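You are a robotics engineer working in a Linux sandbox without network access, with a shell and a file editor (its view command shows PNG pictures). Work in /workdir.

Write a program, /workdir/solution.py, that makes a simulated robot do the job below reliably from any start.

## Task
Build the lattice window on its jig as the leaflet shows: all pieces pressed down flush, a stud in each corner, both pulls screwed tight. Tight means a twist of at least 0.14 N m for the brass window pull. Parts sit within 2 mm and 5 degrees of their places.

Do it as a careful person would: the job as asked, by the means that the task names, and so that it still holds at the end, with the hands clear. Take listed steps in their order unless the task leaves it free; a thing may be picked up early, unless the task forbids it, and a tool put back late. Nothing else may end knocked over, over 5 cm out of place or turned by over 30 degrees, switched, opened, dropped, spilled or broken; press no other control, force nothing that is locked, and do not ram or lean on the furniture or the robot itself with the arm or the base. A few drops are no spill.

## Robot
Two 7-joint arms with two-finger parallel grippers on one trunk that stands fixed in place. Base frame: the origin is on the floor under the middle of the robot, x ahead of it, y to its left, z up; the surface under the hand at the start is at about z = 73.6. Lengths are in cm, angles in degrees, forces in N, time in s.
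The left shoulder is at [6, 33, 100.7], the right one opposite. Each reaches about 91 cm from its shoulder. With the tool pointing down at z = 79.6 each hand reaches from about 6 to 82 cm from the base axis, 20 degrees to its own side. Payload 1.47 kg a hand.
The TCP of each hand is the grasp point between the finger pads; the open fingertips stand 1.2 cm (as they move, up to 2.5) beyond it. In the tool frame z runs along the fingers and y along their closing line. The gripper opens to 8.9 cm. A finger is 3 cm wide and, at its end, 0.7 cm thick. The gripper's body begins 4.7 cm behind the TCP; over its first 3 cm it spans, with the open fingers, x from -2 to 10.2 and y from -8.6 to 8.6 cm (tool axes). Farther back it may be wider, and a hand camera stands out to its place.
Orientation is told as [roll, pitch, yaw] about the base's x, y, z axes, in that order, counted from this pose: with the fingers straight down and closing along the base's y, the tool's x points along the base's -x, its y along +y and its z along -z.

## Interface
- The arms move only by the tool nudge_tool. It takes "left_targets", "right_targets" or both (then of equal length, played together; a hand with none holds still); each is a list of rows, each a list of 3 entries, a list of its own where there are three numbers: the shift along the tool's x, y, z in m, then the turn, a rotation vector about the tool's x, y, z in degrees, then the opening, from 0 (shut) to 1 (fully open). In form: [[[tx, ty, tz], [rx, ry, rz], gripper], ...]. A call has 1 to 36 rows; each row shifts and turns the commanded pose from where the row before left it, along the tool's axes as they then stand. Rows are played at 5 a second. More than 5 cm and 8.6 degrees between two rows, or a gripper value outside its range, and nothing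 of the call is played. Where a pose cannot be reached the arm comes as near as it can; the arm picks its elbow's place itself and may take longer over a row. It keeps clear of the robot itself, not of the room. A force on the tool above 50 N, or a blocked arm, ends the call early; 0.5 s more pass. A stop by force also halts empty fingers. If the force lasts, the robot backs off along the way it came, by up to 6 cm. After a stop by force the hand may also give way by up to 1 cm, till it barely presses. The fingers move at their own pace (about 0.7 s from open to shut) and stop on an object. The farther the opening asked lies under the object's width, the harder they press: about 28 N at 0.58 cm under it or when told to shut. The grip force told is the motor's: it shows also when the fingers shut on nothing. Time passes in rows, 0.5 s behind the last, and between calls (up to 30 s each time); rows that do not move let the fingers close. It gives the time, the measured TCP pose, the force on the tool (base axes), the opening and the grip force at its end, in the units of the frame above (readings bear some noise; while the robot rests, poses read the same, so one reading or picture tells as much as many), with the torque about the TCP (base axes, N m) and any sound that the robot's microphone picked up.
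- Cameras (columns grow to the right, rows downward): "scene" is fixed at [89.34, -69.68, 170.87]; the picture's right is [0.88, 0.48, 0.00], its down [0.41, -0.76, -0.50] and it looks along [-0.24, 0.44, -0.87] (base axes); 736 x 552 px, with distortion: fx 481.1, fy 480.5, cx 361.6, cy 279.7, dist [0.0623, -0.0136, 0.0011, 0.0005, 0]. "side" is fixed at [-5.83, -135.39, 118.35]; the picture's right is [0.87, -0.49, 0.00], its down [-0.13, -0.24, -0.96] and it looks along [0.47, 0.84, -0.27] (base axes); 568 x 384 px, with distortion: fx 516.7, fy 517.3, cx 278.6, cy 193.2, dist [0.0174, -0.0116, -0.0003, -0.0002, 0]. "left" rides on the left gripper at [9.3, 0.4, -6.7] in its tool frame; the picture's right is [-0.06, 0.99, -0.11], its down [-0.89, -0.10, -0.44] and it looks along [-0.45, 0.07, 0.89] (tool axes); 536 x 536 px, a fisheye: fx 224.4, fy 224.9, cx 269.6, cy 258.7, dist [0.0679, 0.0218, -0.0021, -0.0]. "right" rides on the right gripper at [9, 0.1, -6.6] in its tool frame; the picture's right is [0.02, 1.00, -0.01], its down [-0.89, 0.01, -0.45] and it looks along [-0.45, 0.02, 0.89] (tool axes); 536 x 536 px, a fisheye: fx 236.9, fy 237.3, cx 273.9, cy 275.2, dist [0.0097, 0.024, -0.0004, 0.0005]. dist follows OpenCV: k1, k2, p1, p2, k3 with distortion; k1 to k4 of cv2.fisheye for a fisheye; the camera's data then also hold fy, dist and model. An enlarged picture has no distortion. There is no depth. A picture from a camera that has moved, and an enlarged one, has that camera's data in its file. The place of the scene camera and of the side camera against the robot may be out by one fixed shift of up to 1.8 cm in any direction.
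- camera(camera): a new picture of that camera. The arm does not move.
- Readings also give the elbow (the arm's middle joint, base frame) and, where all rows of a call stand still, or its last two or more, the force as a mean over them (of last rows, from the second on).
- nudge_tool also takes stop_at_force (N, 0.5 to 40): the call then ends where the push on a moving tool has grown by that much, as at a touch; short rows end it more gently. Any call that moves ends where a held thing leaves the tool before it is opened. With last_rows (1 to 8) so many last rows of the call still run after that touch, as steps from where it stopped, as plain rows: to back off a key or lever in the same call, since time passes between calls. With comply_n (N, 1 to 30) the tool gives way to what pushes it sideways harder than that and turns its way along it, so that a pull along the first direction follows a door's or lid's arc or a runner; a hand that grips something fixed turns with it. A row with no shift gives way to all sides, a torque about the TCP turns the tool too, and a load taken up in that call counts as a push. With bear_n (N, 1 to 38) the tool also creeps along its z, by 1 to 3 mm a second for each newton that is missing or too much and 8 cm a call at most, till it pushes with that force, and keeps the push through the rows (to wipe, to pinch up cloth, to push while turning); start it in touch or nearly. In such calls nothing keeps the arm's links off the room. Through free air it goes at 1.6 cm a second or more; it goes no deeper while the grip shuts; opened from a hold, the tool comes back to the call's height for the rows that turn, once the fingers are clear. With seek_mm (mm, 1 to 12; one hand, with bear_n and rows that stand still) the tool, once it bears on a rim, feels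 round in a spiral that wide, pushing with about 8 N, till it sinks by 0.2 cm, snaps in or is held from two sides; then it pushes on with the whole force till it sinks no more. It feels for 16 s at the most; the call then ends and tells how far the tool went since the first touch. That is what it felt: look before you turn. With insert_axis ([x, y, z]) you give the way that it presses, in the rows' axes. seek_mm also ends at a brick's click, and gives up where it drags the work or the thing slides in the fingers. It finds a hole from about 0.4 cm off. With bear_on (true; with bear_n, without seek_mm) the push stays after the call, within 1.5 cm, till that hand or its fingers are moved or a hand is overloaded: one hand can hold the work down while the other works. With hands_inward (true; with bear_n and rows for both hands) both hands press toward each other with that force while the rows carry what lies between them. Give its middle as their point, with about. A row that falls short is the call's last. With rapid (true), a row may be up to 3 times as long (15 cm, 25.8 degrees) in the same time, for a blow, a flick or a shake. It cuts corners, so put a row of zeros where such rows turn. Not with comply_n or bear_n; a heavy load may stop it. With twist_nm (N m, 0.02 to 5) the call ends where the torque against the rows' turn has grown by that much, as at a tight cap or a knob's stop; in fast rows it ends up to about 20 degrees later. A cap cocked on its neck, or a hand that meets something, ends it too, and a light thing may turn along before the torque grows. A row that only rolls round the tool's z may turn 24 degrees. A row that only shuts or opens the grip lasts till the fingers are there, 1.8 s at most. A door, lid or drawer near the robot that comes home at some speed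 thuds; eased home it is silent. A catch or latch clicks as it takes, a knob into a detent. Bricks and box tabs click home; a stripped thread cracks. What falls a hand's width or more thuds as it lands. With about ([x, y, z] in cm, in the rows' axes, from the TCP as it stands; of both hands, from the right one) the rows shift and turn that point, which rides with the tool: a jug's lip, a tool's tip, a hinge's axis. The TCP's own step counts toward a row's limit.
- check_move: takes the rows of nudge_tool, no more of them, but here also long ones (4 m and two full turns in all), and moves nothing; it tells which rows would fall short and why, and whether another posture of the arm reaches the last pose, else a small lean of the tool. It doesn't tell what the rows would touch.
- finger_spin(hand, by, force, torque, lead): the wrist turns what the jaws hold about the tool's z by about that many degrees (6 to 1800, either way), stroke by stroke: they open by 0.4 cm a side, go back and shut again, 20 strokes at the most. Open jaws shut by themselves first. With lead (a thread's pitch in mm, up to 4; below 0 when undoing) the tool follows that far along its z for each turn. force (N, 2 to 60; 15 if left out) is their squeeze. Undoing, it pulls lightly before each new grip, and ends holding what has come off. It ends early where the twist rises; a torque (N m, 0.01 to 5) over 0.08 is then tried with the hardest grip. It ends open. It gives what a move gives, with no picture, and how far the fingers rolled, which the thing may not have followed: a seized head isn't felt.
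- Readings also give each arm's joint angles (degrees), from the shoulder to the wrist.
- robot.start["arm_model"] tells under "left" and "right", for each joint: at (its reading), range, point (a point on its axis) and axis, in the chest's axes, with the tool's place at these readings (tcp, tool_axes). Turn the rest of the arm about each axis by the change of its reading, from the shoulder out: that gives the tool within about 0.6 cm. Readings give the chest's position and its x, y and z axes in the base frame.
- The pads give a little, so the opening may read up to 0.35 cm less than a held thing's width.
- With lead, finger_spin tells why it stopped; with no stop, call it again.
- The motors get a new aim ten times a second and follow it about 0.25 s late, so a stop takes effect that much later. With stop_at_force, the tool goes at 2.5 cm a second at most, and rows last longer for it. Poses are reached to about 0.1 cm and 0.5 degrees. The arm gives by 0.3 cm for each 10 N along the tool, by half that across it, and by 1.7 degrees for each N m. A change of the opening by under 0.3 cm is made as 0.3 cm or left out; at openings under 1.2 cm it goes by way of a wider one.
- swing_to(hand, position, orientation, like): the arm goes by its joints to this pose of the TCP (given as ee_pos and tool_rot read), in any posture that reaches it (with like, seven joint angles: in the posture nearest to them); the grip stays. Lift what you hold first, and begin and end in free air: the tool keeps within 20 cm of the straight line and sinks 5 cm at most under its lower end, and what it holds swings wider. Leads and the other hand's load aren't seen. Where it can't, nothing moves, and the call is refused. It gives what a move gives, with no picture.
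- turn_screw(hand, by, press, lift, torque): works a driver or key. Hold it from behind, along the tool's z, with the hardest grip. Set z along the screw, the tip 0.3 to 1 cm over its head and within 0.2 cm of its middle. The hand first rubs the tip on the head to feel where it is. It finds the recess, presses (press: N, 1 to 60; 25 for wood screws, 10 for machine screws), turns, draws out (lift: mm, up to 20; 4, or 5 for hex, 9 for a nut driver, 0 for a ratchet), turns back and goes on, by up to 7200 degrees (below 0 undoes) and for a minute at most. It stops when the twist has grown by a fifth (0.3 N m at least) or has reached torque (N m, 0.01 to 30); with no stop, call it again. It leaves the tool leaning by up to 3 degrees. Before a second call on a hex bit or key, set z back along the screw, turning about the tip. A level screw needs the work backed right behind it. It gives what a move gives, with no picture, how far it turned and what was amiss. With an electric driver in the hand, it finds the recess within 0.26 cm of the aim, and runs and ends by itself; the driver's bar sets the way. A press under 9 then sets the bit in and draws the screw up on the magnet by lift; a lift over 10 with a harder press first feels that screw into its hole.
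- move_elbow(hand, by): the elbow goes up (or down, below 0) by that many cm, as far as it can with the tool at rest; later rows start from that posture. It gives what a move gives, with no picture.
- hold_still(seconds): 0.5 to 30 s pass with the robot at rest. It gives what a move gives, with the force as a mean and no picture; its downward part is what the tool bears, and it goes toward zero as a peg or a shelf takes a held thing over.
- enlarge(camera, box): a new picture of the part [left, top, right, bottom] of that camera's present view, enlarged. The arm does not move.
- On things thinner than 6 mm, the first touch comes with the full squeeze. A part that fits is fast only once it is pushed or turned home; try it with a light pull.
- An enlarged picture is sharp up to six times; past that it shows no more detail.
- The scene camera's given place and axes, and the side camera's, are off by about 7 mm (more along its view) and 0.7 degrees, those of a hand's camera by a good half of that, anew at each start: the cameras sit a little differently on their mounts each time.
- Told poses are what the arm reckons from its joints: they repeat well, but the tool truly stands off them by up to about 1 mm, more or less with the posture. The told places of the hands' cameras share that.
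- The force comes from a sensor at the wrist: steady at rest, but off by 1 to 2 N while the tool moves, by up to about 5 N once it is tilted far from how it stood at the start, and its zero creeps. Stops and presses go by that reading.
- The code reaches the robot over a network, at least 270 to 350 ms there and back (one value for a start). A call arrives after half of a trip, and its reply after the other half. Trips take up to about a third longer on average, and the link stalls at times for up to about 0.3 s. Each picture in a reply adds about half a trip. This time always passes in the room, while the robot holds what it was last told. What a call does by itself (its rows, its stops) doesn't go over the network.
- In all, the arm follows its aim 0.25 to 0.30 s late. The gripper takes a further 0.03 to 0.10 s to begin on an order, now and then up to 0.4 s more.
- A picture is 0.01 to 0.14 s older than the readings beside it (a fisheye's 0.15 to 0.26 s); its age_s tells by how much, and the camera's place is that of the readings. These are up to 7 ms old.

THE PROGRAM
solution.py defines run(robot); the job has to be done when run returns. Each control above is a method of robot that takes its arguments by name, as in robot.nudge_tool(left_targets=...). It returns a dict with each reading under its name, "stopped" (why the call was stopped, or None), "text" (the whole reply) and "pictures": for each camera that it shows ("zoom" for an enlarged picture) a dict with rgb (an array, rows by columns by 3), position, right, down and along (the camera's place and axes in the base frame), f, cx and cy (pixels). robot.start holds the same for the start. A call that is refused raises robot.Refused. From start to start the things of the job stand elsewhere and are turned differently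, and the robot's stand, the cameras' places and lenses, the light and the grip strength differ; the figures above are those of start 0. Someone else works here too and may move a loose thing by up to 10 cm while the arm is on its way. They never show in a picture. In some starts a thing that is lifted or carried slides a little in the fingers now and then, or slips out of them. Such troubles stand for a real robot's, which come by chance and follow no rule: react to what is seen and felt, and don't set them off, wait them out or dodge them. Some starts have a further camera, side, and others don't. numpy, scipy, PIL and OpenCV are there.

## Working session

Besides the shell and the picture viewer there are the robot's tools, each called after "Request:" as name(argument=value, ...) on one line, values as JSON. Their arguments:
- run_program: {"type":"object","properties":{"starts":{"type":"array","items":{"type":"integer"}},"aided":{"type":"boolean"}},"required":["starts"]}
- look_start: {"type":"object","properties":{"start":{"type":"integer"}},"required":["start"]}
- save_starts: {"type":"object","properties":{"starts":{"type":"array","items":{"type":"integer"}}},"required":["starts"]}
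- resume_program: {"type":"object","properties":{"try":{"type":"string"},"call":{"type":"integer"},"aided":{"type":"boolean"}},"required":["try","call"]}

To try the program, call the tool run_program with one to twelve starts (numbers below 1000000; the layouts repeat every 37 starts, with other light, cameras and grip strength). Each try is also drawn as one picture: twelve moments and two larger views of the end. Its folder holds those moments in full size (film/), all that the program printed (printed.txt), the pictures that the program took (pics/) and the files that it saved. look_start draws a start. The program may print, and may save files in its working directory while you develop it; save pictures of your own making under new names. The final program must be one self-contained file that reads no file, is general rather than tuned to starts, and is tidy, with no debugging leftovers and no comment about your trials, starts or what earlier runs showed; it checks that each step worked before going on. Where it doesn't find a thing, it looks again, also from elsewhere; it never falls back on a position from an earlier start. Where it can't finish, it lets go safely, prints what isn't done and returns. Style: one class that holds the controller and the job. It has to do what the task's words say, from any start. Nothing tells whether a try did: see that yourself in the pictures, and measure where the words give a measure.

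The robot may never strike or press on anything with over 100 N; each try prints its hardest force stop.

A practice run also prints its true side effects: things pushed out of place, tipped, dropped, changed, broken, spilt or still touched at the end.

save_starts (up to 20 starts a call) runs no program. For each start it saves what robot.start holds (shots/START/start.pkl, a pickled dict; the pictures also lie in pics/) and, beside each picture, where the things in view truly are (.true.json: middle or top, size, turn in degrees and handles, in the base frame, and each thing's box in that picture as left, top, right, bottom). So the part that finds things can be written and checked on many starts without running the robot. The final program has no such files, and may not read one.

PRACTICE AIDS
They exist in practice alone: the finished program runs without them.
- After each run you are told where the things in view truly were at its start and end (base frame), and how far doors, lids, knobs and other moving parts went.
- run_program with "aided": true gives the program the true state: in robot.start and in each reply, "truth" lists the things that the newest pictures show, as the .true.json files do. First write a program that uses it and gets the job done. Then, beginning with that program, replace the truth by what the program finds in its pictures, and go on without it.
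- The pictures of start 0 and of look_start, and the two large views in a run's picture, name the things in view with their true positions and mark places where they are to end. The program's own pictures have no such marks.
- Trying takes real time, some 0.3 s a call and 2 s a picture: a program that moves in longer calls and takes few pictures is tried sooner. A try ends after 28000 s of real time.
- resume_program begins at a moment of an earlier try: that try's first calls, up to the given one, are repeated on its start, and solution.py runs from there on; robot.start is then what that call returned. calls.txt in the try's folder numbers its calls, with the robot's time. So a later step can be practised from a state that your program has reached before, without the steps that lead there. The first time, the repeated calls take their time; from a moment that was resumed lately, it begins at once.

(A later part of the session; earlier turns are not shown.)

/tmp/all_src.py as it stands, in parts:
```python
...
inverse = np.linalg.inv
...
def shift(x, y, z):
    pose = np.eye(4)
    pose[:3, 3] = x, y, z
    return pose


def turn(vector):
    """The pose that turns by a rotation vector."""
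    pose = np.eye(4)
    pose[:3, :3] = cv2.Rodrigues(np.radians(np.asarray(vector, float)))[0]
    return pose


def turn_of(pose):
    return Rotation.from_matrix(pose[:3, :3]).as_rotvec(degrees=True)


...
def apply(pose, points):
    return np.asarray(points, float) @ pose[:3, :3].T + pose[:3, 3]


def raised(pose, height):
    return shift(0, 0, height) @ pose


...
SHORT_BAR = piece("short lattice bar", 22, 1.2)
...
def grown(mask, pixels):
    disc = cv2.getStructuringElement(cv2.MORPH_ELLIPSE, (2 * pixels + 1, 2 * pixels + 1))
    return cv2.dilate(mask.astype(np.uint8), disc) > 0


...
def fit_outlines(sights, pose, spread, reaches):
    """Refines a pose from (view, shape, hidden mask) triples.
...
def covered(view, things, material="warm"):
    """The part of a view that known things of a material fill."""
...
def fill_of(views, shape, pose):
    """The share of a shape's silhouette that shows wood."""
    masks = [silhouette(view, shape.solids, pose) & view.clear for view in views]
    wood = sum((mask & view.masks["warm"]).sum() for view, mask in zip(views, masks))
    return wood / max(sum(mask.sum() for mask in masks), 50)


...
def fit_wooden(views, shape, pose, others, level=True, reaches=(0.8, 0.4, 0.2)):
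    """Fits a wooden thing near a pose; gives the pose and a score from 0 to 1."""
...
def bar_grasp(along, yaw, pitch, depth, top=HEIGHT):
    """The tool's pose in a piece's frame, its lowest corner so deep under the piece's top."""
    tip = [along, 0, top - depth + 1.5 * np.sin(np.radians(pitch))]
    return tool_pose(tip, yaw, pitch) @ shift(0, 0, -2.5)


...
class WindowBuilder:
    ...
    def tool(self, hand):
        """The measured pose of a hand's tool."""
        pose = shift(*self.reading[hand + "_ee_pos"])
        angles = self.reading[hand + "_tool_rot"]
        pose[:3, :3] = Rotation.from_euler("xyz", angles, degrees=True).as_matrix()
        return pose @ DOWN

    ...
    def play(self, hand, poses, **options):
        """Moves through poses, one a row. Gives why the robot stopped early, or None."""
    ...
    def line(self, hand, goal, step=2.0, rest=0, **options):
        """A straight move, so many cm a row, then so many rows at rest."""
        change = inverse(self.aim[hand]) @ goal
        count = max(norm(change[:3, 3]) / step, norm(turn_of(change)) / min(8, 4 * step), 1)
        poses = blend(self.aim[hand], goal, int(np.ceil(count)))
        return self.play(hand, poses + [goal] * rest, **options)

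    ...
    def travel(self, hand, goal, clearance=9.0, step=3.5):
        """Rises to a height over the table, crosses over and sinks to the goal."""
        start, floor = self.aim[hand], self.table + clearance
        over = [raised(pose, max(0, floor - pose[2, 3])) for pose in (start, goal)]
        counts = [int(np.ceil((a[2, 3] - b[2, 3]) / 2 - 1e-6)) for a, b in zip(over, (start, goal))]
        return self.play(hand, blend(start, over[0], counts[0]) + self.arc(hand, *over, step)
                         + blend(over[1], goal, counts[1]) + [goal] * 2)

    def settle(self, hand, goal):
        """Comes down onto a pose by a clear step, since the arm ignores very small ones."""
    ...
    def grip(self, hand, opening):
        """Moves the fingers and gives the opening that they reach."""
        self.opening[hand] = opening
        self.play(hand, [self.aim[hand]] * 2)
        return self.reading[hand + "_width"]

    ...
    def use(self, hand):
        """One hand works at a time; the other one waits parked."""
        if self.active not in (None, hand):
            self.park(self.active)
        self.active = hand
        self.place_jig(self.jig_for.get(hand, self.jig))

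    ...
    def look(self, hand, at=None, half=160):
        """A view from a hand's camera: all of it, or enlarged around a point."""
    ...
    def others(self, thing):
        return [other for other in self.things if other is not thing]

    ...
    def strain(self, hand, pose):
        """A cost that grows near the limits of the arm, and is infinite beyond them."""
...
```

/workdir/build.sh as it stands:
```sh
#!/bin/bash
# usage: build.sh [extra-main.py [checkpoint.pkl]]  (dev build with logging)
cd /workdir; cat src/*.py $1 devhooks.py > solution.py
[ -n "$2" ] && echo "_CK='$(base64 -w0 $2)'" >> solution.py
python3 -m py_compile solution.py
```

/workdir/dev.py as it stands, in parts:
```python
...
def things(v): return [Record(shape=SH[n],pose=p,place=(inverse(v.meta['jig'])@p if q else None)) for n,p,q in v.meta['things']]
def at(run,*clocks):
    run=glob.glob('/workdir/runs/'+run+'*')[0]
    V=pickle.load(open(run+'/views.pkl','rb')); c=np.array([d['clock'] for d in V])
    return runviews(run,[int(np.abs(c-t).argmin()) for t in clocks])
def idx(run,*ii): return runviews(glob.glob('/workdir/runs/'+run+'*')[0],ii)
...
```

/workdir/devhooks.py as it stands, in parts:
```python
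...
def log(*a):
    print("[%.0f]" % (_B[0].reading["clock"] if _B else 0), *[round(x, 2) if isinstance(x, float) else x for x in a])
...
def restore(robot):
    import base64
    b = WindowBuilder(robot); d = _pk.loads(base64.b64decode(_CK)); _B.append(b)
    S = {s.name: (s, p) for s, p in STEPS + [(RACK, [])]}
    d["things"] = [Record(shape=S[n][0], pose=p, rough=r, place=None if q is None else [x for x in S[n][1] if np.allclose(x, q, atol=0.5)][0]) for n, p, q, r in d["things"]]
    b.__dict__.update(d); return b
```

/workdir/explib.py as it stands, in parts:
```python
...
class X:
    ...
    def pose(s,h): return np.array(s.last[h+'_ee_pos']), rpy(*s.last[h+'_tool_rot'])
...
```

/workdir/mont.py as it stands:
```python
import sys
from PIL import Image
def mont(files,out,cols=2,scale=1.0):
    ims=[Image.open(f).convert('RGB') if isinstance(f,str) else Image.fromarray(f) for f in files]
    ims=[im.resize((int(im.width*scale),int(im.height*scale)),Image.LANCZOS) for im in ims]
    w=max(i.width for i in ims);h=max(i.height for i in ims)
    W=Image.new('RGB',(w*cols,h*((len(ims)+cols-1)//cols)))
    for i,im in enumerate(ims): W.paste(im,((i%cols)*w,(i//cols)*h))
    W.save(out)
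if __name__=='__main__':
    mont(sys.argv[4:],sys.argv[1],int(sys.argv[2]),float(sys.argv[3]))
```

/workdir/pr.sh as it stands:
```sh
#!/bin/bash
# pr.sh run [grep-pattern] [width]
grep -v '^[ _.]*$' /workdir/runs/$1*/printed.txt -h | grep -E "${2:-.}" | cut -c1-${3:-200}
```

View /workdir/m1.png

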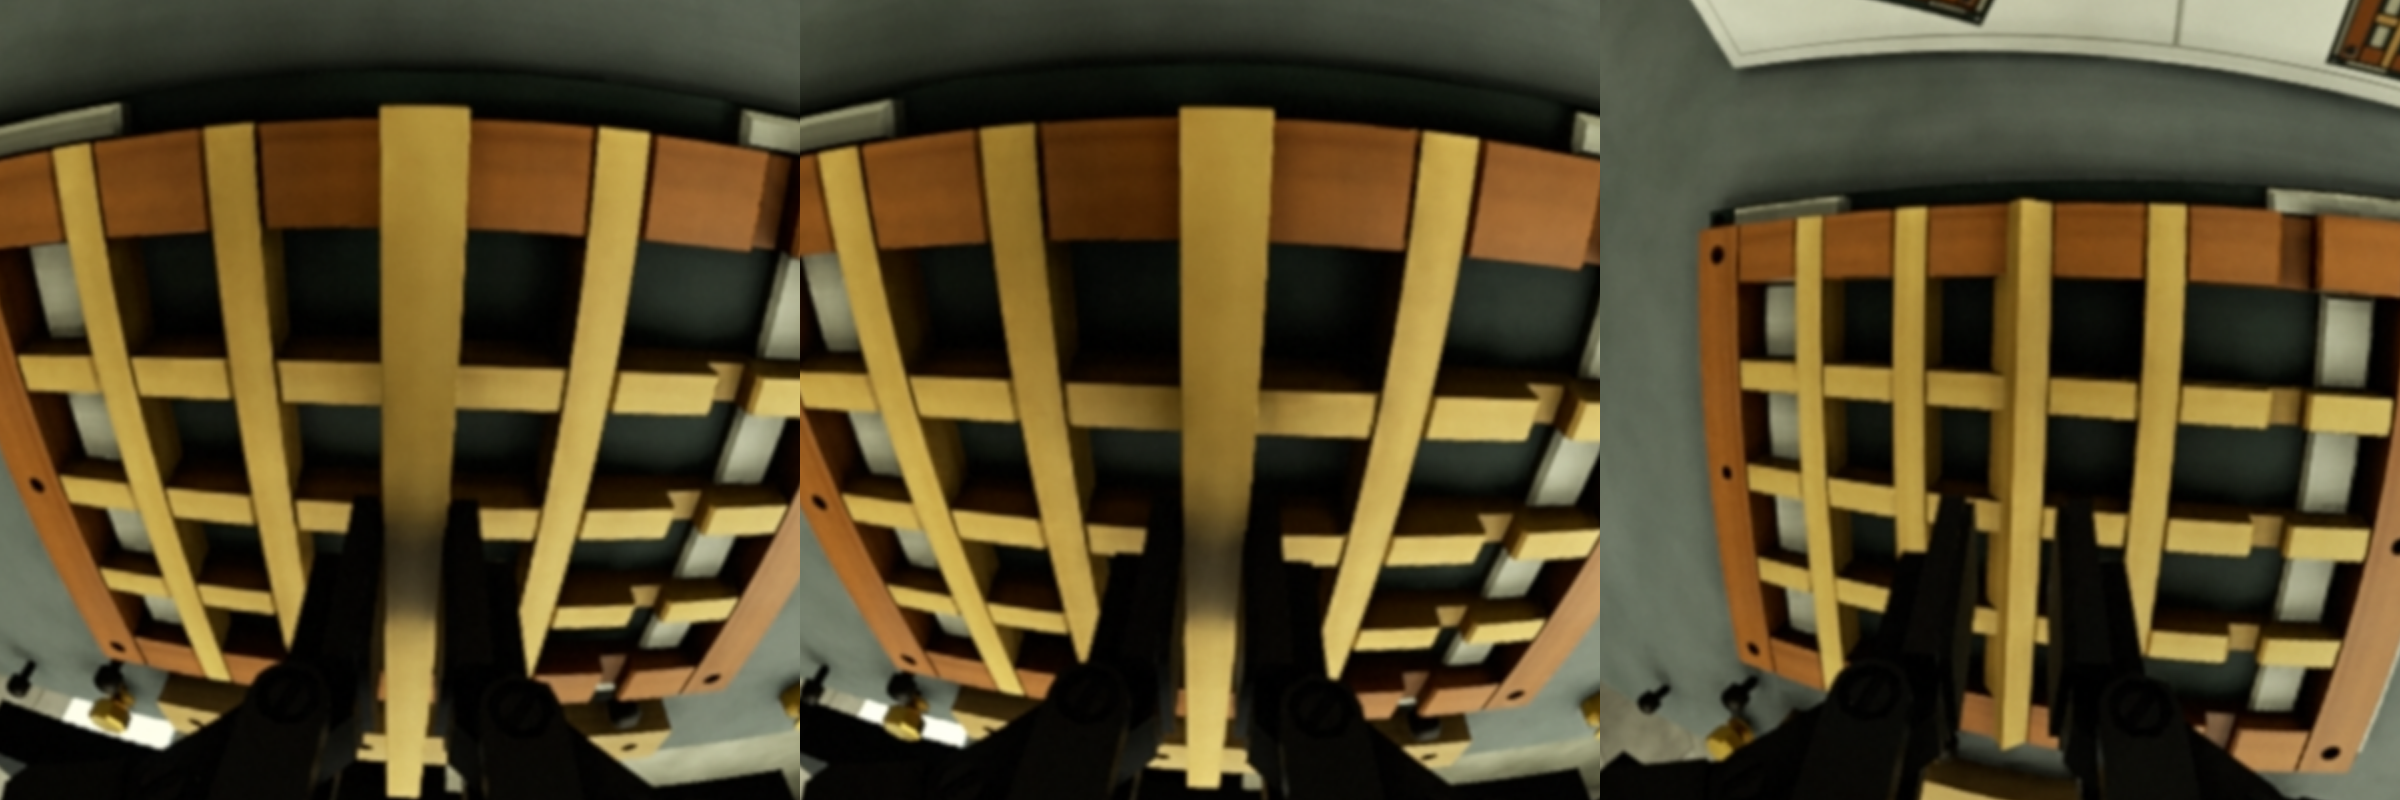

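```bash
cd /workdir && cat > x_ins.py <<'E'


def run(robot):
    b = restore(robot)
    hand = "right"
    b.use(hand)
    bar = [t for t in b.things if t.shape is SHORT_BAR and abs(t.place[1, 3]) < 0.1][0]
    hold = bar_grasp(-2.3, 0, 0, 1.05)
    goal = bar.pose @ hold
    if b.strain(hand, goal) == np.inf:
        hold = bar_grasp(-2.3, 180, 0, 1.05); goal = bar.pose @ hold
    b.opening[hand] = 2.2
    b.travel(hand, raised(goal, 3)); b.settle(hand, raised(goal, 2)); b.line(hand, goal, 0.4, rest=2, stop_at_force=6)
    log("grip", b.grip(hand, 0), b.reading[hand + "_contact_force"], b.reading[hand + "_wrist_torque"])
    def rel():
        d = inverse(b.jig) @ b.tool(hand) @ inverse(hold) @ inverse(bar.place)
        return d[:3, 3], turn_of(d), b.reading[hand + "_contact_force"], b.reading[hand + "_wrist_torque"]
    def swung():
        v = b.look(hand)
        guess = v.tool @ inverse(hold)
        p, s = fit_outlines([(v, SHORT_BAR, grown(covered(v, b.others(bar)), 1))], guess, [0.6, 0.05, 0.3, 0.5, 4, 0.5], (0.6, 0.4, 0.25, 0.12))
        log("    in hand", (inverse(guess) @ p)[:3, 3], turn_of(inverse(guess) @ p), s)
    b.line(hand, raised(goal, 2.4), 0.4, rest=2); swung()
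    for method in ("comply", "comply1"):
        for dx, dy in ((0.12, 0.12), (-0.12, 0.12), (-0.19, -0.19), (0.2, 0), (0, 0.2)):
            g = b.jig @ shift(dx, dy, 0) @ bar.place @ hold
            b.settle(hand, raised(g, 2.4))
            b.line(hand, raised(g, -0.1), 0.15, stop_at_force=3)
            log(method, dx, dy, *rel())
            for k in range(2):
                if method == "comply":
                    b.play(hand, [b.aim[hand]] * 12, bear_n=10, comply_n=2)
                else:
                    b.play(hand, [b.aim[hand]] * 12, bear_n=6, comply_n=1)
                b.aim[hand] = b.tool(hand)
                log("   ->", *rel(), b.reading["stopped"])
            b.line(hand, raised(b.aim[hand], 2.4 - rel()[0][2]), 0.4, rest=2); swung()
E
./build.sh x_ins.py runs/011_start18/ck_pieces.pkl
```

```text
(no output)
```

Request:
resume_program(try="011_start18", call=442)

```text
start 18: the program ran to its end; ended at 1039 s after 115 calls; force stops 0; side effects: lw short is still touched; picture: runs/017_start18/film.png
truly, at the start (base frame, cm): long frame piece middle [58.3, -35.4, 74.5], turned 179.0 degrees; long frame piece middle [61.8, 25.0, 74.5], turned -4.0 degrees; long lattice bar middle [63.9, 30.9, 74.5], turned 2.0 degrees; long lattice bar middle [65.4, -27.5, 74.5], turned -6.0 degrees; long lattice bar middle [68.8, 49.8, 74.5], turned 34.0 degrees; short frame piece middle [54.8, -41.1, 74.5], turned -175.0 degrees; short frame piece middle [67.1, 35.4, 74.5], turned 177.0 degrees; short lattice bar middle [63.7, -31.6, 74.5], turned 0.0 degrees; short lattice bar middle [57.1, 19.6, 74.5], turned -173.0 degrees; short lattice bar middle [65.8, -18.9, 74.5], turned 4.0 degrees; short lattice bar middle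 [69.8, -54.0, 74.5], turned -2.0 degrees; short lattice bar middle [59.0, -47.2, 74.5], turned 9.0 degrees; iron corner stud middle [44.9, -6.3, 75.1], turned 67.0 degrees; iron corner stud middle [51.5, -21.0, 75.1], turned -79.0 degrees; iron corner stud middle [44.1, -13.2, 75.1], turned -140.0 degrees; iron corner stud middle [43.4, 11.5, 75.1], turned -79.0 degrees
truly, at the end (base frame, cm): long frame piece middle [76.6, -0.8, 75.7], turned -90.0 degrees; long frame piece middle [57.0, -0.7, 75.7], turned -90.0 degrees; long lattice bar middle [66.8, -0.7, 75.7], turned -90.0 degrees; long lattice bar middle [62.2, -0.7, 75.7], turned 90.0 degrees; long lattice bar middle [71.4, -0.8, 75.7], turned -90.0 degrees; short frame piece middle [66.7, -14.5, 75.7], turned 180.0 degrees; short frame piece middle [66.9, 13.1, 75.7], turned 180.0 degrees; short lattice bar middle [66.7, -0.7, 77.7], turned 0.0 degrees; short lattice bar middle [66.8, 8.1, 75.7], turned 180.0 degrees; short lattice bar middle [66.8, 3.7, 75.7], turned 0.0 degrees; short lattice bar middle [66.7, -9.5, 75.7], turned 0.0 degrees; short lattice bar middle [66.8, -5.1, 75.7], turned 0.0 degrees; iron corner stud middle [44.9, -6.3, 75.1], turned 67.0 degrees; iron corner stud middle [51.5, -21.0, 75.1], turned -79.0 degrees; iron corner stud middle [44.1, -13.2, 75.1], turned -140.0 degrees; iron corner stud middle [43.4, 11.5, 75.1], turned -79.0 degrees
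[ 0.1  -0.3  -0.24] [1.8, -0.5, 0.5] [0.11, -0.2, 0.04]
[996]    -> [ 0.05 -0.17  0.83] [ 0.1  -0.   -0.24] [-0.5, -1.0, 5.5] [0.02, -0.28, -0.01] None
[999]    -> [ 0.05 -0.18  0.83] [-0.2  -0.2  -0.34] [-2.1, -1.1, 6.8] [0.0, 0.02, 0.17] None
[1001]     in hand [-0.01 -0.03  0.01] [-0.07 -1.01  0.01] 1.0
[1012] comply1 0.2 0 [0.17 0.04 1.54] [ 0.3  -0.3   0.06] [0.0, -0.3, -0.2] [0.11, 0.0, 0.01]
[1015]    -> [-0.02  0.02  0.15] [-0.   -0.1  -0.14] [1.1, 1.8, 0.0] [0.13, -0.03, -0.12] None
[1018]    -> [ 0.03  0.03 -0.09] [-0.1  -0.1   0.06] [-0.8, 0.4, 6.5] [0.12, 0.13, -0.11] None
[1021]     in hand [-0.04 -0.04 -0.01] [-0.04 -0.92 -0.08] 1.0
[1030] comply1 0 0.2 [0.06 0.22 0.82] [-0.2  -0.    0.06] [-0.1, -0.5, 0.4] [0.09, -0.04, 0.01]
[1033]    -> [0.09 0.24 0.8 ] [ 0.2  -0.1   0.16] [-1.4, -1.1, 6.1] [0.1, -0.14, 0.02] None
[1037]    -> [0.09 0.26 0.8 ] [ 0.3  -0.1   0.16] [-1.0, -0.8, 5.9] [0.08, -0.1, 0.02] None
[1039]     in hand [ 0.05 -0.03  0.  ] [-0.04 -1.03 -0.05] 1.0
                                                                                                                                                                                                                                                                                                                                                                                                                                                                                                                                                                                                                                                                                                                                                                                                                                                                                                                                                                                                                                                                                                                                                                                                                                                                                                                                                                                                                                                          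                                                                                                  .
```

```bash
cd /workdir && ./pr.sh 017 . 140
```

```text
[843] grip 1.2 [0.1, -0.2, 0.1] [0.05, 0.03, 0.0]
[845]     in hand [ 0.02 -0.04 -0.02] [-0.04 -0.88 -0.03] 1.0
[853] comply 0.12 0.12 [0.13 0.09 1.51] [-0.1   0.2  -0.04] [0.2, -0.4, 0.1] [0.06, 0.04, 0.0]
[856]    -> [ 0.05  0.09 -0.05] [ 0.2   0.3  -0.04] [-3.2, -1.9, 9.8] [-0.01, -0.06, -0.01] None
[860]    -> [ 0.05  0.09 -0.05] [ 0.4   0.3  -0.04] [-0.7, -0.3, 9.8] [-0.01, -0.04, -0.02] None
[862]     in hand [-0.05 -0.04 -0.01] [-0.05 -1.56 -0.11] 1.0
[874] comply -0.12 0.12 [-0.03  0.09  0.75] [ 0.1  -0.1  -0.14] [0.8, -0.3, 0.4] [0.07, 0.01, 0.0]
[877]    -> [-0.02  0.08 -0.06] [-0.1  -0.1  -0.14] [-0.7, -2.0, 9.9] [0.07, 0.2, 0.04] None
[880]    -> [-0.02  0.08 -0.08] [ 0.1   0.3  -0.14] [0.0, -0.5, 10.1] [0.07, -0.03, 0.0] None
[883]     in hand [-0.03 -0.03  0.05] [-0.06 -0.71 -0.14] 1.0
[893] comply -0.19 -0.19 [-0.24 -0.15  1.76] [0.1  0.   0.26] [0.2, -0.6, 0.4] [0.07, 0.08, 0.02]
[896]    -> [-0.07 -0.06  1.64] [-0.4   0.7   0.26] [-0.2, -0.5, 9.1] [-0.02, 0.21, 0.02] None
[900]    -> [-0.11 -0.05  1.65] [-0.3   0.6   0.36] [-0.5, -0.2, 9.3] [0.03, 0.14, 0.02] None
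[901]     in hand [-0.04 -0.03  0.02] [-0.07 -0.92  0.  ] 1.0
[914] comply 0.2 0 [0.25 0.03 1.04] [ 0.3  -0.1  -0.04] [-0.1, 0.2, 0.2] [0.07, -0.04, 0.01]
[917]    -> [0.33 0.04 1.02] [-0.   -0.7  -0.14] [-2.1, -1.5, 10.0] [0.03, -0.09, 0.0] None
[921]    -> [0.33 0.04 1.02] [-0.   -0.7  -0.14] [-2.2, -1.4, 10.1] [0.01, -0.11, -0.01] None
[923]     in hand [-0.11 -0.03  0.04] [-0.06 -0.89 -0.05] 1.0
[934] comply 0 0.2 [0.02 0.24 0.85] [-0.1  -0.1  -0.04] [0.1, -0.3, 0.5] [0.06, -0.08, 0.03]
[937]    -> [0.09 0.28 0.82] [ 0.4  -0.1  -0.04] [-1.1, -1.5, 9.2] [0.12, 0.05, 0.02] None
[940]    -> [0.11 0.27 0.83] [ 0.4  -0.3  -0.24] [-0.7, -0.2, 10.3] [0.1, 0.22, 0.16] None
[942]     in hand [ 0.04 -0.03 -0.02] [-0.03 -0.36  0.07] 1.0
[953] comply1 0.12 0.12 [0.1  0.12 1.55] [ 0.1  -0.2  -0.14] [-1.2, -0.6, 0.7] [0.04, -0.05, -0.03]
[957]    -> [ 0.06  0.08 -0.07] [ 0.3  -0.   -0.14] [-0.3, -0.4, 4.6] [0.08, -0.13, -0.01] None
[960]    -> [ 0.04  0.05 -0.05] [ 0.3  -0.6  -0.14] [-1.1, -0.6, 5.6] [0.02, 0.12, 0.02] None
[962]     in hand [-0.01 -0.03  0.  ] [-0.05 -0.47 -0.  ] 1.0
[973] comply1 -0.12 0.12 [-0.02  0.07  1.29] [ 0.    0.   -0.14] [0.5, -0.7, -0.2] [0.09, -0.03, 0.0]
[977]    -> [ 0.01  0.11 -0.05] [ 0.1  -0.1  -0.14] [-0.1, -0.7, 5.7] [0.06, 0.22, 0.03] None
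[980]    -> [ 0.03  0.08 -0.  ] [ 0.3  -0.9  -0.44] [0.6, -0.4, 5.2] [0.07, 0.24, 0.02] None
[982]     in hand [-0.02 -0.03 -0.02] [-0.04  0.04  0.11] 1.0
[993] comply1 -0.19 -0.19 [-0.09 -0.21  1.7 ] [ 0.1  -0.3  -0.24] [1.8, -0.5, 0.5] [0.11, -0.2, 0.04]
[996]    -> [ 0.05 -0.17  0.83] [ 0.1  -0.   -0.24] [-0.5, -1.0, 5.5] [0.02, -0.28, -0.01] None
[999]    -> [ 0.05 -0.18  0.83] [-0.2  -0.2  -0.34] [-2.1, -1.1, 6.8] [0.0, 0.02, 0.17] None
[1001]     in hand [-0.01 -0.03  0.01] [-0.07 -1.01  0.01] 1.0
[1012] comply1 0.2 0 [0.17 0.04 1.54] [ 0.3  -0.3   0.06] [0.0, -0.3, -0.2] [0.11, 0.0, 0.01]
[1015]    -> [-0.02  0.02  0.15] [-0.   -0.1  -0.14] [1.1, 1.8, 0.0] [0.13, -0.03, -0.12] None
[1018]    -> [ 0.03  0.03 -0.09] [-0.1  -0.1   0.06] [-0.8, 0.4, 6.5] [0.12, 0.13, -0.11] None
[1021]     in hand [-0.04 -0.04 -0.01] [-0.04 -0.92 -0.08] 1.0
[1030] comply1 0 0.2 [0.06 0.22 0.82] [-0.2  -0.    0.06] [-0.1, -0.5, 0.4] [0.09, -0.04, 0.01]
[1033]    -> [0.09 0.24 0.8 ] [ 0.2  -0.1   0.16] [-1.4, -1.1, 6.1] [0.1, -0.14, 0.02] None
[1037]    -> [0.09 0.26 0.8 ] [ 0.3  -0.1   0.16] [-1.0, -0.8, 5.9] [0.08, -0.1, 0.02] None
[1039]     in hand [ 0.05 -0.03  0.  ] [-0.04 -1.03 -0.05] 1.0
```

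```bash
cd /workdir && python3 - <<'E'
s=open('x_ins.py').read()
s=s.replace("hold = bar_grasp(-2.3, 0, 0, 1.05)","hold = bar_grasp(-2.3, 0 if bar.pose[0,0]<0 else 180, 24, 1.05)")
i=s.index('    for method in')
s=s[:i]+'''    for method in ("comply", "seek"):
        for dx, dy in ((0.15, 0.18), (-0.12, 0.18), (-0.15, -0.12), (0.2, -0.12), (0.3, 0.05), (0, 0.33), (-0.25, -0.2)):
            g = b.jig @ shift(dx, dy, 0) @ bar.place @ hold
            b.settle(hand, raised(g, 2.4))
            b.line(hand, raised(g, -0.1), 0.2, stop_at_force=3)
            log(method, dx, dy, *rel())
            axis = (-g[2, :3]).tolist()
            for k in range(2):
                if method == "comply":
                    b.play(hand, [b.aim[hand]] * 12, bear_n=7, comply_n=1, insert_axis=axis)
                else:
                    b.play(hand, [b.aim[hand]] * 2, bear_n=8, seek_mm=4, insert_axis=axis)
                b.aim[hand] = b.tool(hand)
                log("   ->", *rel(), (b.reading["stopped"] or "")[:50])
                if rel()[0][2] < 0.2: break
            b.line(hand, raised(b.aim[hand], 2.4 - rel()[0][2]), 0.4, rest=2); swung()
'''
open('x_ins.py','w').write(s)
E
./build.sh x_ins.py runs/011_start18/ck_pieces.pkl
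```

```text
(no output)
```

Request:
resume_program(try="011_start18", call=442)

```text
start 18: the program ran to its end; ended at 1099 s after 134 calls; force stops 0; side effects: lw short is still touched; picture: runs/018_start18/film.png
truly, at the start (base frame, cm): long frame piece middle [58.3, -35.4, 74.5], turned 179.0 degrees; long frame piece middle [61.8, 25.0, 74.5], turned -4.0 degrees; long lattice bar middle [63.9, 30.9, 74.5], turned 2.0 degrees; long lattice bar middle [65.4, -27.5, 74.5], turned -6.0 degrees; long lattice bar middle [68.8, 49.8, 74.5], turned 34.0 degrees; short frame piece middle [54.8, -41.1, 74.5], turned -175.0 degrees; short frame piece middle [67.1, 35.4, 74.5], turned 177.0 degrees; short lattice bar middle [63.7, -31.6, 74.5], turned 0.0 degrees; short lattice bar middle [57.1, 19.6, 74.5], turned -173.0 degrees; short lattice bar middle [65.8, -18.9, 74.5], turned 4.0 degrees; short lattice bar middle [69.8, -54.0, 74.5], turned -2.0 degrees; short lattice bar middle [59.0, -47.2, 74.5], turned 9.0 degrees; iron corner stud middle [44.9, -6.3, 75.1], turned 67.0 degrees; iron corner stud middle [51.5, -21.0, 75.1], turned -79.0 degrees; iron corner stud middle [44.1, -13.2, 75.1], turned -140.0 degrees; iron corner stud middle [43.4, 11.5, 75.1], turned -79.0 degrees
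truly, at the end (base frame, cm): long frame piece middle [76.6, -0.7, 75.7], turned -90.0 degrees; long frame piece middle [57.0, -0.6, 75.7], turned -90.0 degrees; long lattice bar middle [66.8, -0.7, 75.7], turned -90.0 degrees; long lattice bar middle [62.2, -0.7, 75.7], turned 90.0 degrees; long lattice bar middle [71.4, -0.7, 75.7], turned -90.0 degrees; short frame piece middle [66.7, -14.5, 75.7], turned 180.0 degrees; short frame piece middle [66.9, 13.1, 75.7], turned 180.0 degrees; short lattice bar middle [66.8, -0.6, 78.4], turned 0.0 degrees; short lattice bar middle [66.9, 8.1, 75.7], turned 180.0 degrees; short lattice bar middle [66.8, 3.7, 75.7], turned 0.0 degrees; short lattice bar middle [66.8, -9.5, 75.7], turned 0.0 degrees; short lattice bar middle [66.8, -5.1, 75.7], turned 0.0 degrees; iron corner stud middle [44.9, -6.3, 75.1], turned 67.0 degrees; iron corner stud middle [51.5, -21.0, 75.1], turned -79.0 degrees; iron corner stud middle [44.1, -13.2, 75.1], turned -140.0 degrees; iron corner stud middle [43.4, 11.5, 75.1], turned -79.0 degrees
 in row 2 (right hand): it sank and bears again, or is held from two sides; the com [63.78 -0.77  4.66]
[1075]    -> [ 0.16  0.   -0.3 ] [ 0.19  0.7  -0.36] [0.9, 0.8, 1.1] [0.08, 0.05, 0.06] stopped in row 2 (right hand): it sank and bears a
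[1077]     in hand [-0.2  -0.02  0.12] [-0.16 -1.77  0.17] 1.0
[1082] seek -0.25 -0.2 [-0.25 -0.2   1.57] [ 0.18 -0.1   0.14] [0.3, -0.5, 0.4] [0.08, 0.05, 0.04]
[1088]   STOP stopped in row 2 (right hand): it sank and bears again, or is held from two sides; the com [63.44 -0.76  5.55]
[1088]    -> [-0.11  0.04  0.65] [ 0.45 -0.4  -0.23] [0.2, -0.2, 1.1] [0.13, 0.02, 0.07] stopped in row 2 (right hand): it sank and bears a
[1096]   STOP stopped in row 2 (right hand): it sank and bears again, or is held from two sides; the com [63.72 -0.63  4.77]
[1096]    -> [ 0.2   0.14 -0.11] [-0.   -0.8  -0.24] [0.7, -0.5, 0.7] [0.09, 0.04, 0.06] stopped in row 2 (right hand): it sank and bears a
[1098]     in hand [-0.17 -0.02  0.11] [-0.12 -1.47  0.12] 1.0
                                                                                                                                                                                                                                                                                                                                                                                                                                                                                                                                                                                                                                                                                                                                                                                                                                                                                                                                                                                                                                                                                                                                                                                                                                                                                                                                                                                                                                                                                                                                                            .
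```

```bash
cd /workdir && ./pr.sh 018 . 140
```

```text
[843] grip 1.2 [1.7, 0.9, 1.3] [0.13, 0.0, 0.02]
[846]     in hand [-0.17 -0.05 -0.01] [-0.03 -0.62 -0.11] 1.0
[854] comply 0.15 0.18 [0.16 0.18 1.57] [-0.    0.2   0.16] [0.5, -0.3, 0.0] [0.05, 0.08, 0.02]
[857]    -> [ 0.06  0.09 -0.02] [0.18 0.2  0.04] [-0.6, -2.5, 7.9] [0.09, 0.3, 0.02] 
[860]     in hand [-0.12 -0.04 -0.03] [-0.02 -0.41  0.06] 1.0
[870] comply -0.12 0.18 [-0.04  0.15  1.61] [-0.27 -0.1  -0.16] [0.7, -0.9, 0.3] [0.02, 0.04, 0.06]
[873]    -> [ 0.11  0.07 -0.01] [-0.18  0.   -0.22] [-0.6, -1.4, 4.8] [0.01, 0.24, 0.07] 
[875]     in hand [-0.27 -0.03 -0.03] [-0.05 -1.12  0.22] 1.0
[886] comply -0.15 -0.12 [-0.1   0.03  1.6 ] [ 0.09 -0.2  -0.3 ] [0.3, 1.2, -0.1] [0.08, 0.08, 0.04]
[889]    -> [ 0.09  0.08 -0.02] [ 0.09 -0.1   0.  ] [0.2, -1.2, 5.5] [0.0, 0.26, 0.08] 
[891]     in hand [-0.15 -0.03 -0.04] [-0.04 -0.22  0.06] 1.0
[899] comply 0.2 -0.12 [ 0.2  -0.08  1.72] [ 0.09 -0.1   0.  ] [0.3, -0.2, -0.1] [0.05, 0.05, 0.04]
[902]    -> [ 0.12 -0.19  0.86] [-0.18 -0.   -0.02] [-0.6, -0.5, 6.1] [-0.02, 0.09, -0.05] 
[905]    -> [ 0.12 -0.2   0.86] [-0.18 -0.1  -0.32] [2.5, -0.5, 5.3] [-0.03, 0.13, 0.03] 
[907]     in hand [-0.26 -0.03  0.01] [-0.09 -0.81  0.09] 1.0
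[918] comply 0.3 0.05 [0.36 0.05 0.94] [-0.18 -0.2   0.08] [0.5, 0.2, 0.6] [0.07, 0.06, 0.03]
[921]    -> [0.36 0.07 0.85] [-0.    0.5   0.06] [-1.0, -1.1, 7.9] [0.03, 0.01, 0.0] 
[924]    -> [0.35 0.08 0.85] [-0.    0.5   0.06] [1.5, -0.4, 5.8] [0.07, 0.0, -0.01] 
[926]     in hand [-0.19 -0.03  0.04] [-0.1  -1.18  0.11] 1.0
[937] comply 0 0.33 [0.04 0.35 1.  ] [-0.    0.    0.06] [0.8, -0.6, -0.2] [0.05, 0.0, 0.05]
[940]    -> [0.07 0.39 0.84] [ 0.27  0.1  -0.02] [-1.3, -1.5, 8.0] [0.05, 0.06, 0.03] 
[944]    -> [0.07 0.39 0.83] [ 0.27  0.2  -0.02] [-0.4, -1.1, 6.3] [0.08, 0.07, 0.0] 
[946]     in hand [-0.21 -0.03  0.01] [-0.05 -1.02  0.13] 1.0
[956] comply -0.25 -0.2 [-0.24 -0.16  1.78] [-0.18  0.1   0.38] [0.2, -0.3, 0.4] [0.06, 0.04, 0.04]
[959]    -> [-0.22 -0.16  1.77] [-0.37  0.1  -0.1 ] [1.3, -0.2, 5.7] [0.02, -0.02, 0.05] 
[962]    -> [-0.24 -0.16  1.77] [-0.37  0.2  -0.1 ] [-0.3, -0.7, 6.2] [0.03, -0.01, 0.06] 
[964]     in hand [-0.21 -0.03  0.01] [-0.08 -1.07  0.22] 1.0
[974] seek 0.15 0.18 [0.15 0.16 1.45] [ 0.09  0.2  -0.1 ] [0.2, -0.6, 0.0] [0.09, 0.05, 0.05]
[977]   STOP stopped in row 2 (right hand): it sank and bears again, or is held from two sides; the com [63.69 -0.68  4.87]
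[977]    -> [ 0.1   0.08 -0.07] [-0.18  0.2  -0.22] [1.5, -0.2, 1.0] [0.05, 0.07, 0.04] stopped in row 2 (right hand): it sank and bears a
[980]     in hand [-0.2  -0.03  0.  ] [-0.06 -1.02  0.19] 1.0
[985] seek -0.12 0.18 [-0.12  0.15  1.48] [-0.18  0.2  -0.22] [0.3, -0.3, -0.5] [0.04, 0.04, 0.02]
[1004]    -> [ 0.16  0.09 -0.08] [ 0.37 -0.3   0.42] [-3.4, -4.2, 13.0] [0.01, 0.14, -0.07] 
[1006]     in hand [-0.21 -0.06  0.01] [-0.07 -0.57 -0.3 ] 1.0
[1016] seek -0.15 -0.12 [-0.15 -0.1   1.7 ] [-0.09  0.1   0.32] [0.2, -0.4, 0.4] [0.06, 0.01, 0.04]
[1020]   STOP stopped in row 2 (right hand): it sank and bears again, or is held from two sides; the com [63.44 -0.79  5.73]
[1020]    -> [-0.15  0.02  0.8 ] [ 0.55  0.2  -0.2 ] [0.4, 0.3, 0.5] [0.09, 0.05, 0.07] stopped in row 2 (right hand): it sank and bears a
[1023]   STOP stopped in row 2 (right hand): it sank and bears again, or is held from two sides; the com [63.72 -0.76  4.81]
[1023]    -> [ 0.14  0.03 -0.12] [ 0.37  0.1  -0.28] [0.7, 0.0, 0.6] [0.02, 0.0, 0.04] stopped in row 2 (right hand): it sank and bears a
[1026]     in hand [-0.23 -0.02  0.05] [-0.12 -0.84  0.13] 1.0
[1033] seek 0.2 -0.12 [ 0.25 -0.12  1.64] [-0.18 -0.3   0.18] [-0.2, -0.4, 0.3] [0.07, 0.03, 0.03]
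[1036]   STOP stopped in row 2 (right hand): it sank and bears again, or is held from two sides; the com [63.77 -0.91  5.69]
[1036]    -> [ 0.21 -0.15  0.78] [-0.55 -0.2   0.22] [0.0, -0.7, 0.5] [0.1, 0.04, 0.05] stopped in row 2 (right hand): it sank and bears a
[1042]   STOP stopped in row 2 (right hand): it sank and bears again, or is held from two sides; the com [63.78 -0.76  4.78]
[1042]    -> [ 0.21  0.01 -0.14] [ 0.    0.   -0.14] [-0.3, -0.4, 1.5] [0.09, 0.09, 0.05] stopped in row 2 (right hand): it sank and bears a
[1044]     in hand [-0.23 -0.03  0.04] [-0.12 -0.82  0.1 ] 1.0
[1050] seek 0.3 0.05 [0.33 0.08 1.44] [-0.09 -0.    0.32] [-0.1, -1.0, 0.1] [0.08, 0.06, 0.04]
[1057]   STOP stopped in row 2 (right hand): it sank and bears again, or is held from two sides; the com [63.75 -0.77  4.76]
[1057]    -> [ 0.14  0.08 -0.19] [0.82 0.5  0.22] [1.0, -0.3, 0.7] [0.06, 0.16, 0.03] stopped in row 2 (right hand): it sank and bears a
[1060]     in hand [-0.16 -0.04  0.11] [-0.13 -1.33 -0.07] 1.0
[1066] seek 0 0.33 [0.1  0.37 0.72] [-0.09 -0.3   0.02] [1.2, -0.4, 1.0] [0.1, 0.06, 0.05]
[1075]   STOP stopped in row 2 (right hand): it sank and bears again, or is held from two sides; the com [63.78 -0.77  4.66]
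[1075]    -> [ 0.16  0.   -0.3 ] [ 0.19  0.7  -0.36] [0.9, 0.8, 1.1] [0.08, 0.05, 0.06] stopped in row 2 (right hand): it sank and bears a
[1077]     in hand [-0.2  -0.02  0.12] [-0.16 -1.77  0.17] 1.0
[1082] seek -0.25 -0.2 [-0.25 -0.2   1.57] [ 0.18 -0.1   0.14] [0.3, -0.5, 0.4] [0.08, 0.05, 0.04]
[1088]   STOP stopped in row 2 (right hand): it sank and bears again, or is held from two sides; the com [63.44 -0.76  5.55]
[1088]    -> [-0.11  0.04  0.65] [ 0.45 -0.4  -0.23] [0.2, -0.2, 1.1] [0.13, 0.02, 0.07] stopped in row 2 (right hand): it sank and bears a
[1096]   STOP stopped in row 2 (right hand): it sank and bears again, or is held from two sides; the com [63.72 -0.63  4.77]
[1096]    -> [ 0.2   0.14 -0.11] [-0.   -0.8  -0.24] [0.7, -0.5, 0.7] [0.09, 0.04, 0.06] stopped in row 2 (right hand): it sank and bears a
[1098]     in hand [-0.17 -0.02  0.11] [-0.12 -1.47  0.12] 1.0
```

```bash
cd /workdir && cat > t5.py <<'E'
from dev import *
vs=at('016_start2',766,812)
for v in vs:
    T=things(v)
    t=[t for t in T if t.shape is SHORT_BAR and t.place is None and abs(t.pose[1,3])<3][0]
    print(t.pose[:3,3], turn_of(t.pose), fill_of([v],SHORT_BAR,t.pose))
    o=[x for x in T if x is not t]
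    p,s=fit_wooden([v],SHORT_BAR,t.pose,o,False); print(p[:3,3],turn_of(p),s)
V=idx('016_start2',*range(71,81))
for r in (-45,-30,-15,0,15,30,45):
    g=shift(62.2,-0.4,75.7)@turn(2*Z)@turn(r*X)@shift(0,0,-.9)
    p,s=fit_wooden(V,SHORT_BAR,g,o,False); print(r,apply(p,.9*Z),turn_of(p),s, fit_wooden([vs[0]],SHORT_BAR,p,o)[1])
E
python3 t5.py
```

```text
[62.26 -0.31 74.77] [11.41  0.25  2.15] 0.9971631205673759
[62.3  -0.42 74.76] [12.38 -0.09  2.52] 0.3557892012992761
[62.24 -0.21 74.79] [18.59  0.6   2.09] 0.9994033412887828
[62.32 -0.37 74.75] [21.25  0.74  1.66] 0.24528301886792453
-45 [62.34 -0.48 75.75] [-67.65  -1.19   2.08] 0.865754411477584 0.8345169686209376
-30 [62.36 -0.5  75.7 ] [-60.7   -1.06   2.1 ] 0.8524411492524364 0.8904847576211894
-15 [62.34 -0.41 75.51] [8.35 0.85 2.42] 0.8037316822170163 0.3634179634179634
0 [62.32 -0.47 75.63] [11.01  0.49  2.32] 0.958928318110192 0.37469818913480885
15 [62.31 -0.47 75.63] [11.41  0.4   2.24] 0.9595841381373161 0.39254083275822405
30 [62.29 -0.48 75.73] [44.16  1.07  2.12] 0.9991772932949403 1.0
45 [62.29 -0.48 75.73] [44.37  1.09  2.12] 0.9991771240485496 1.0
```

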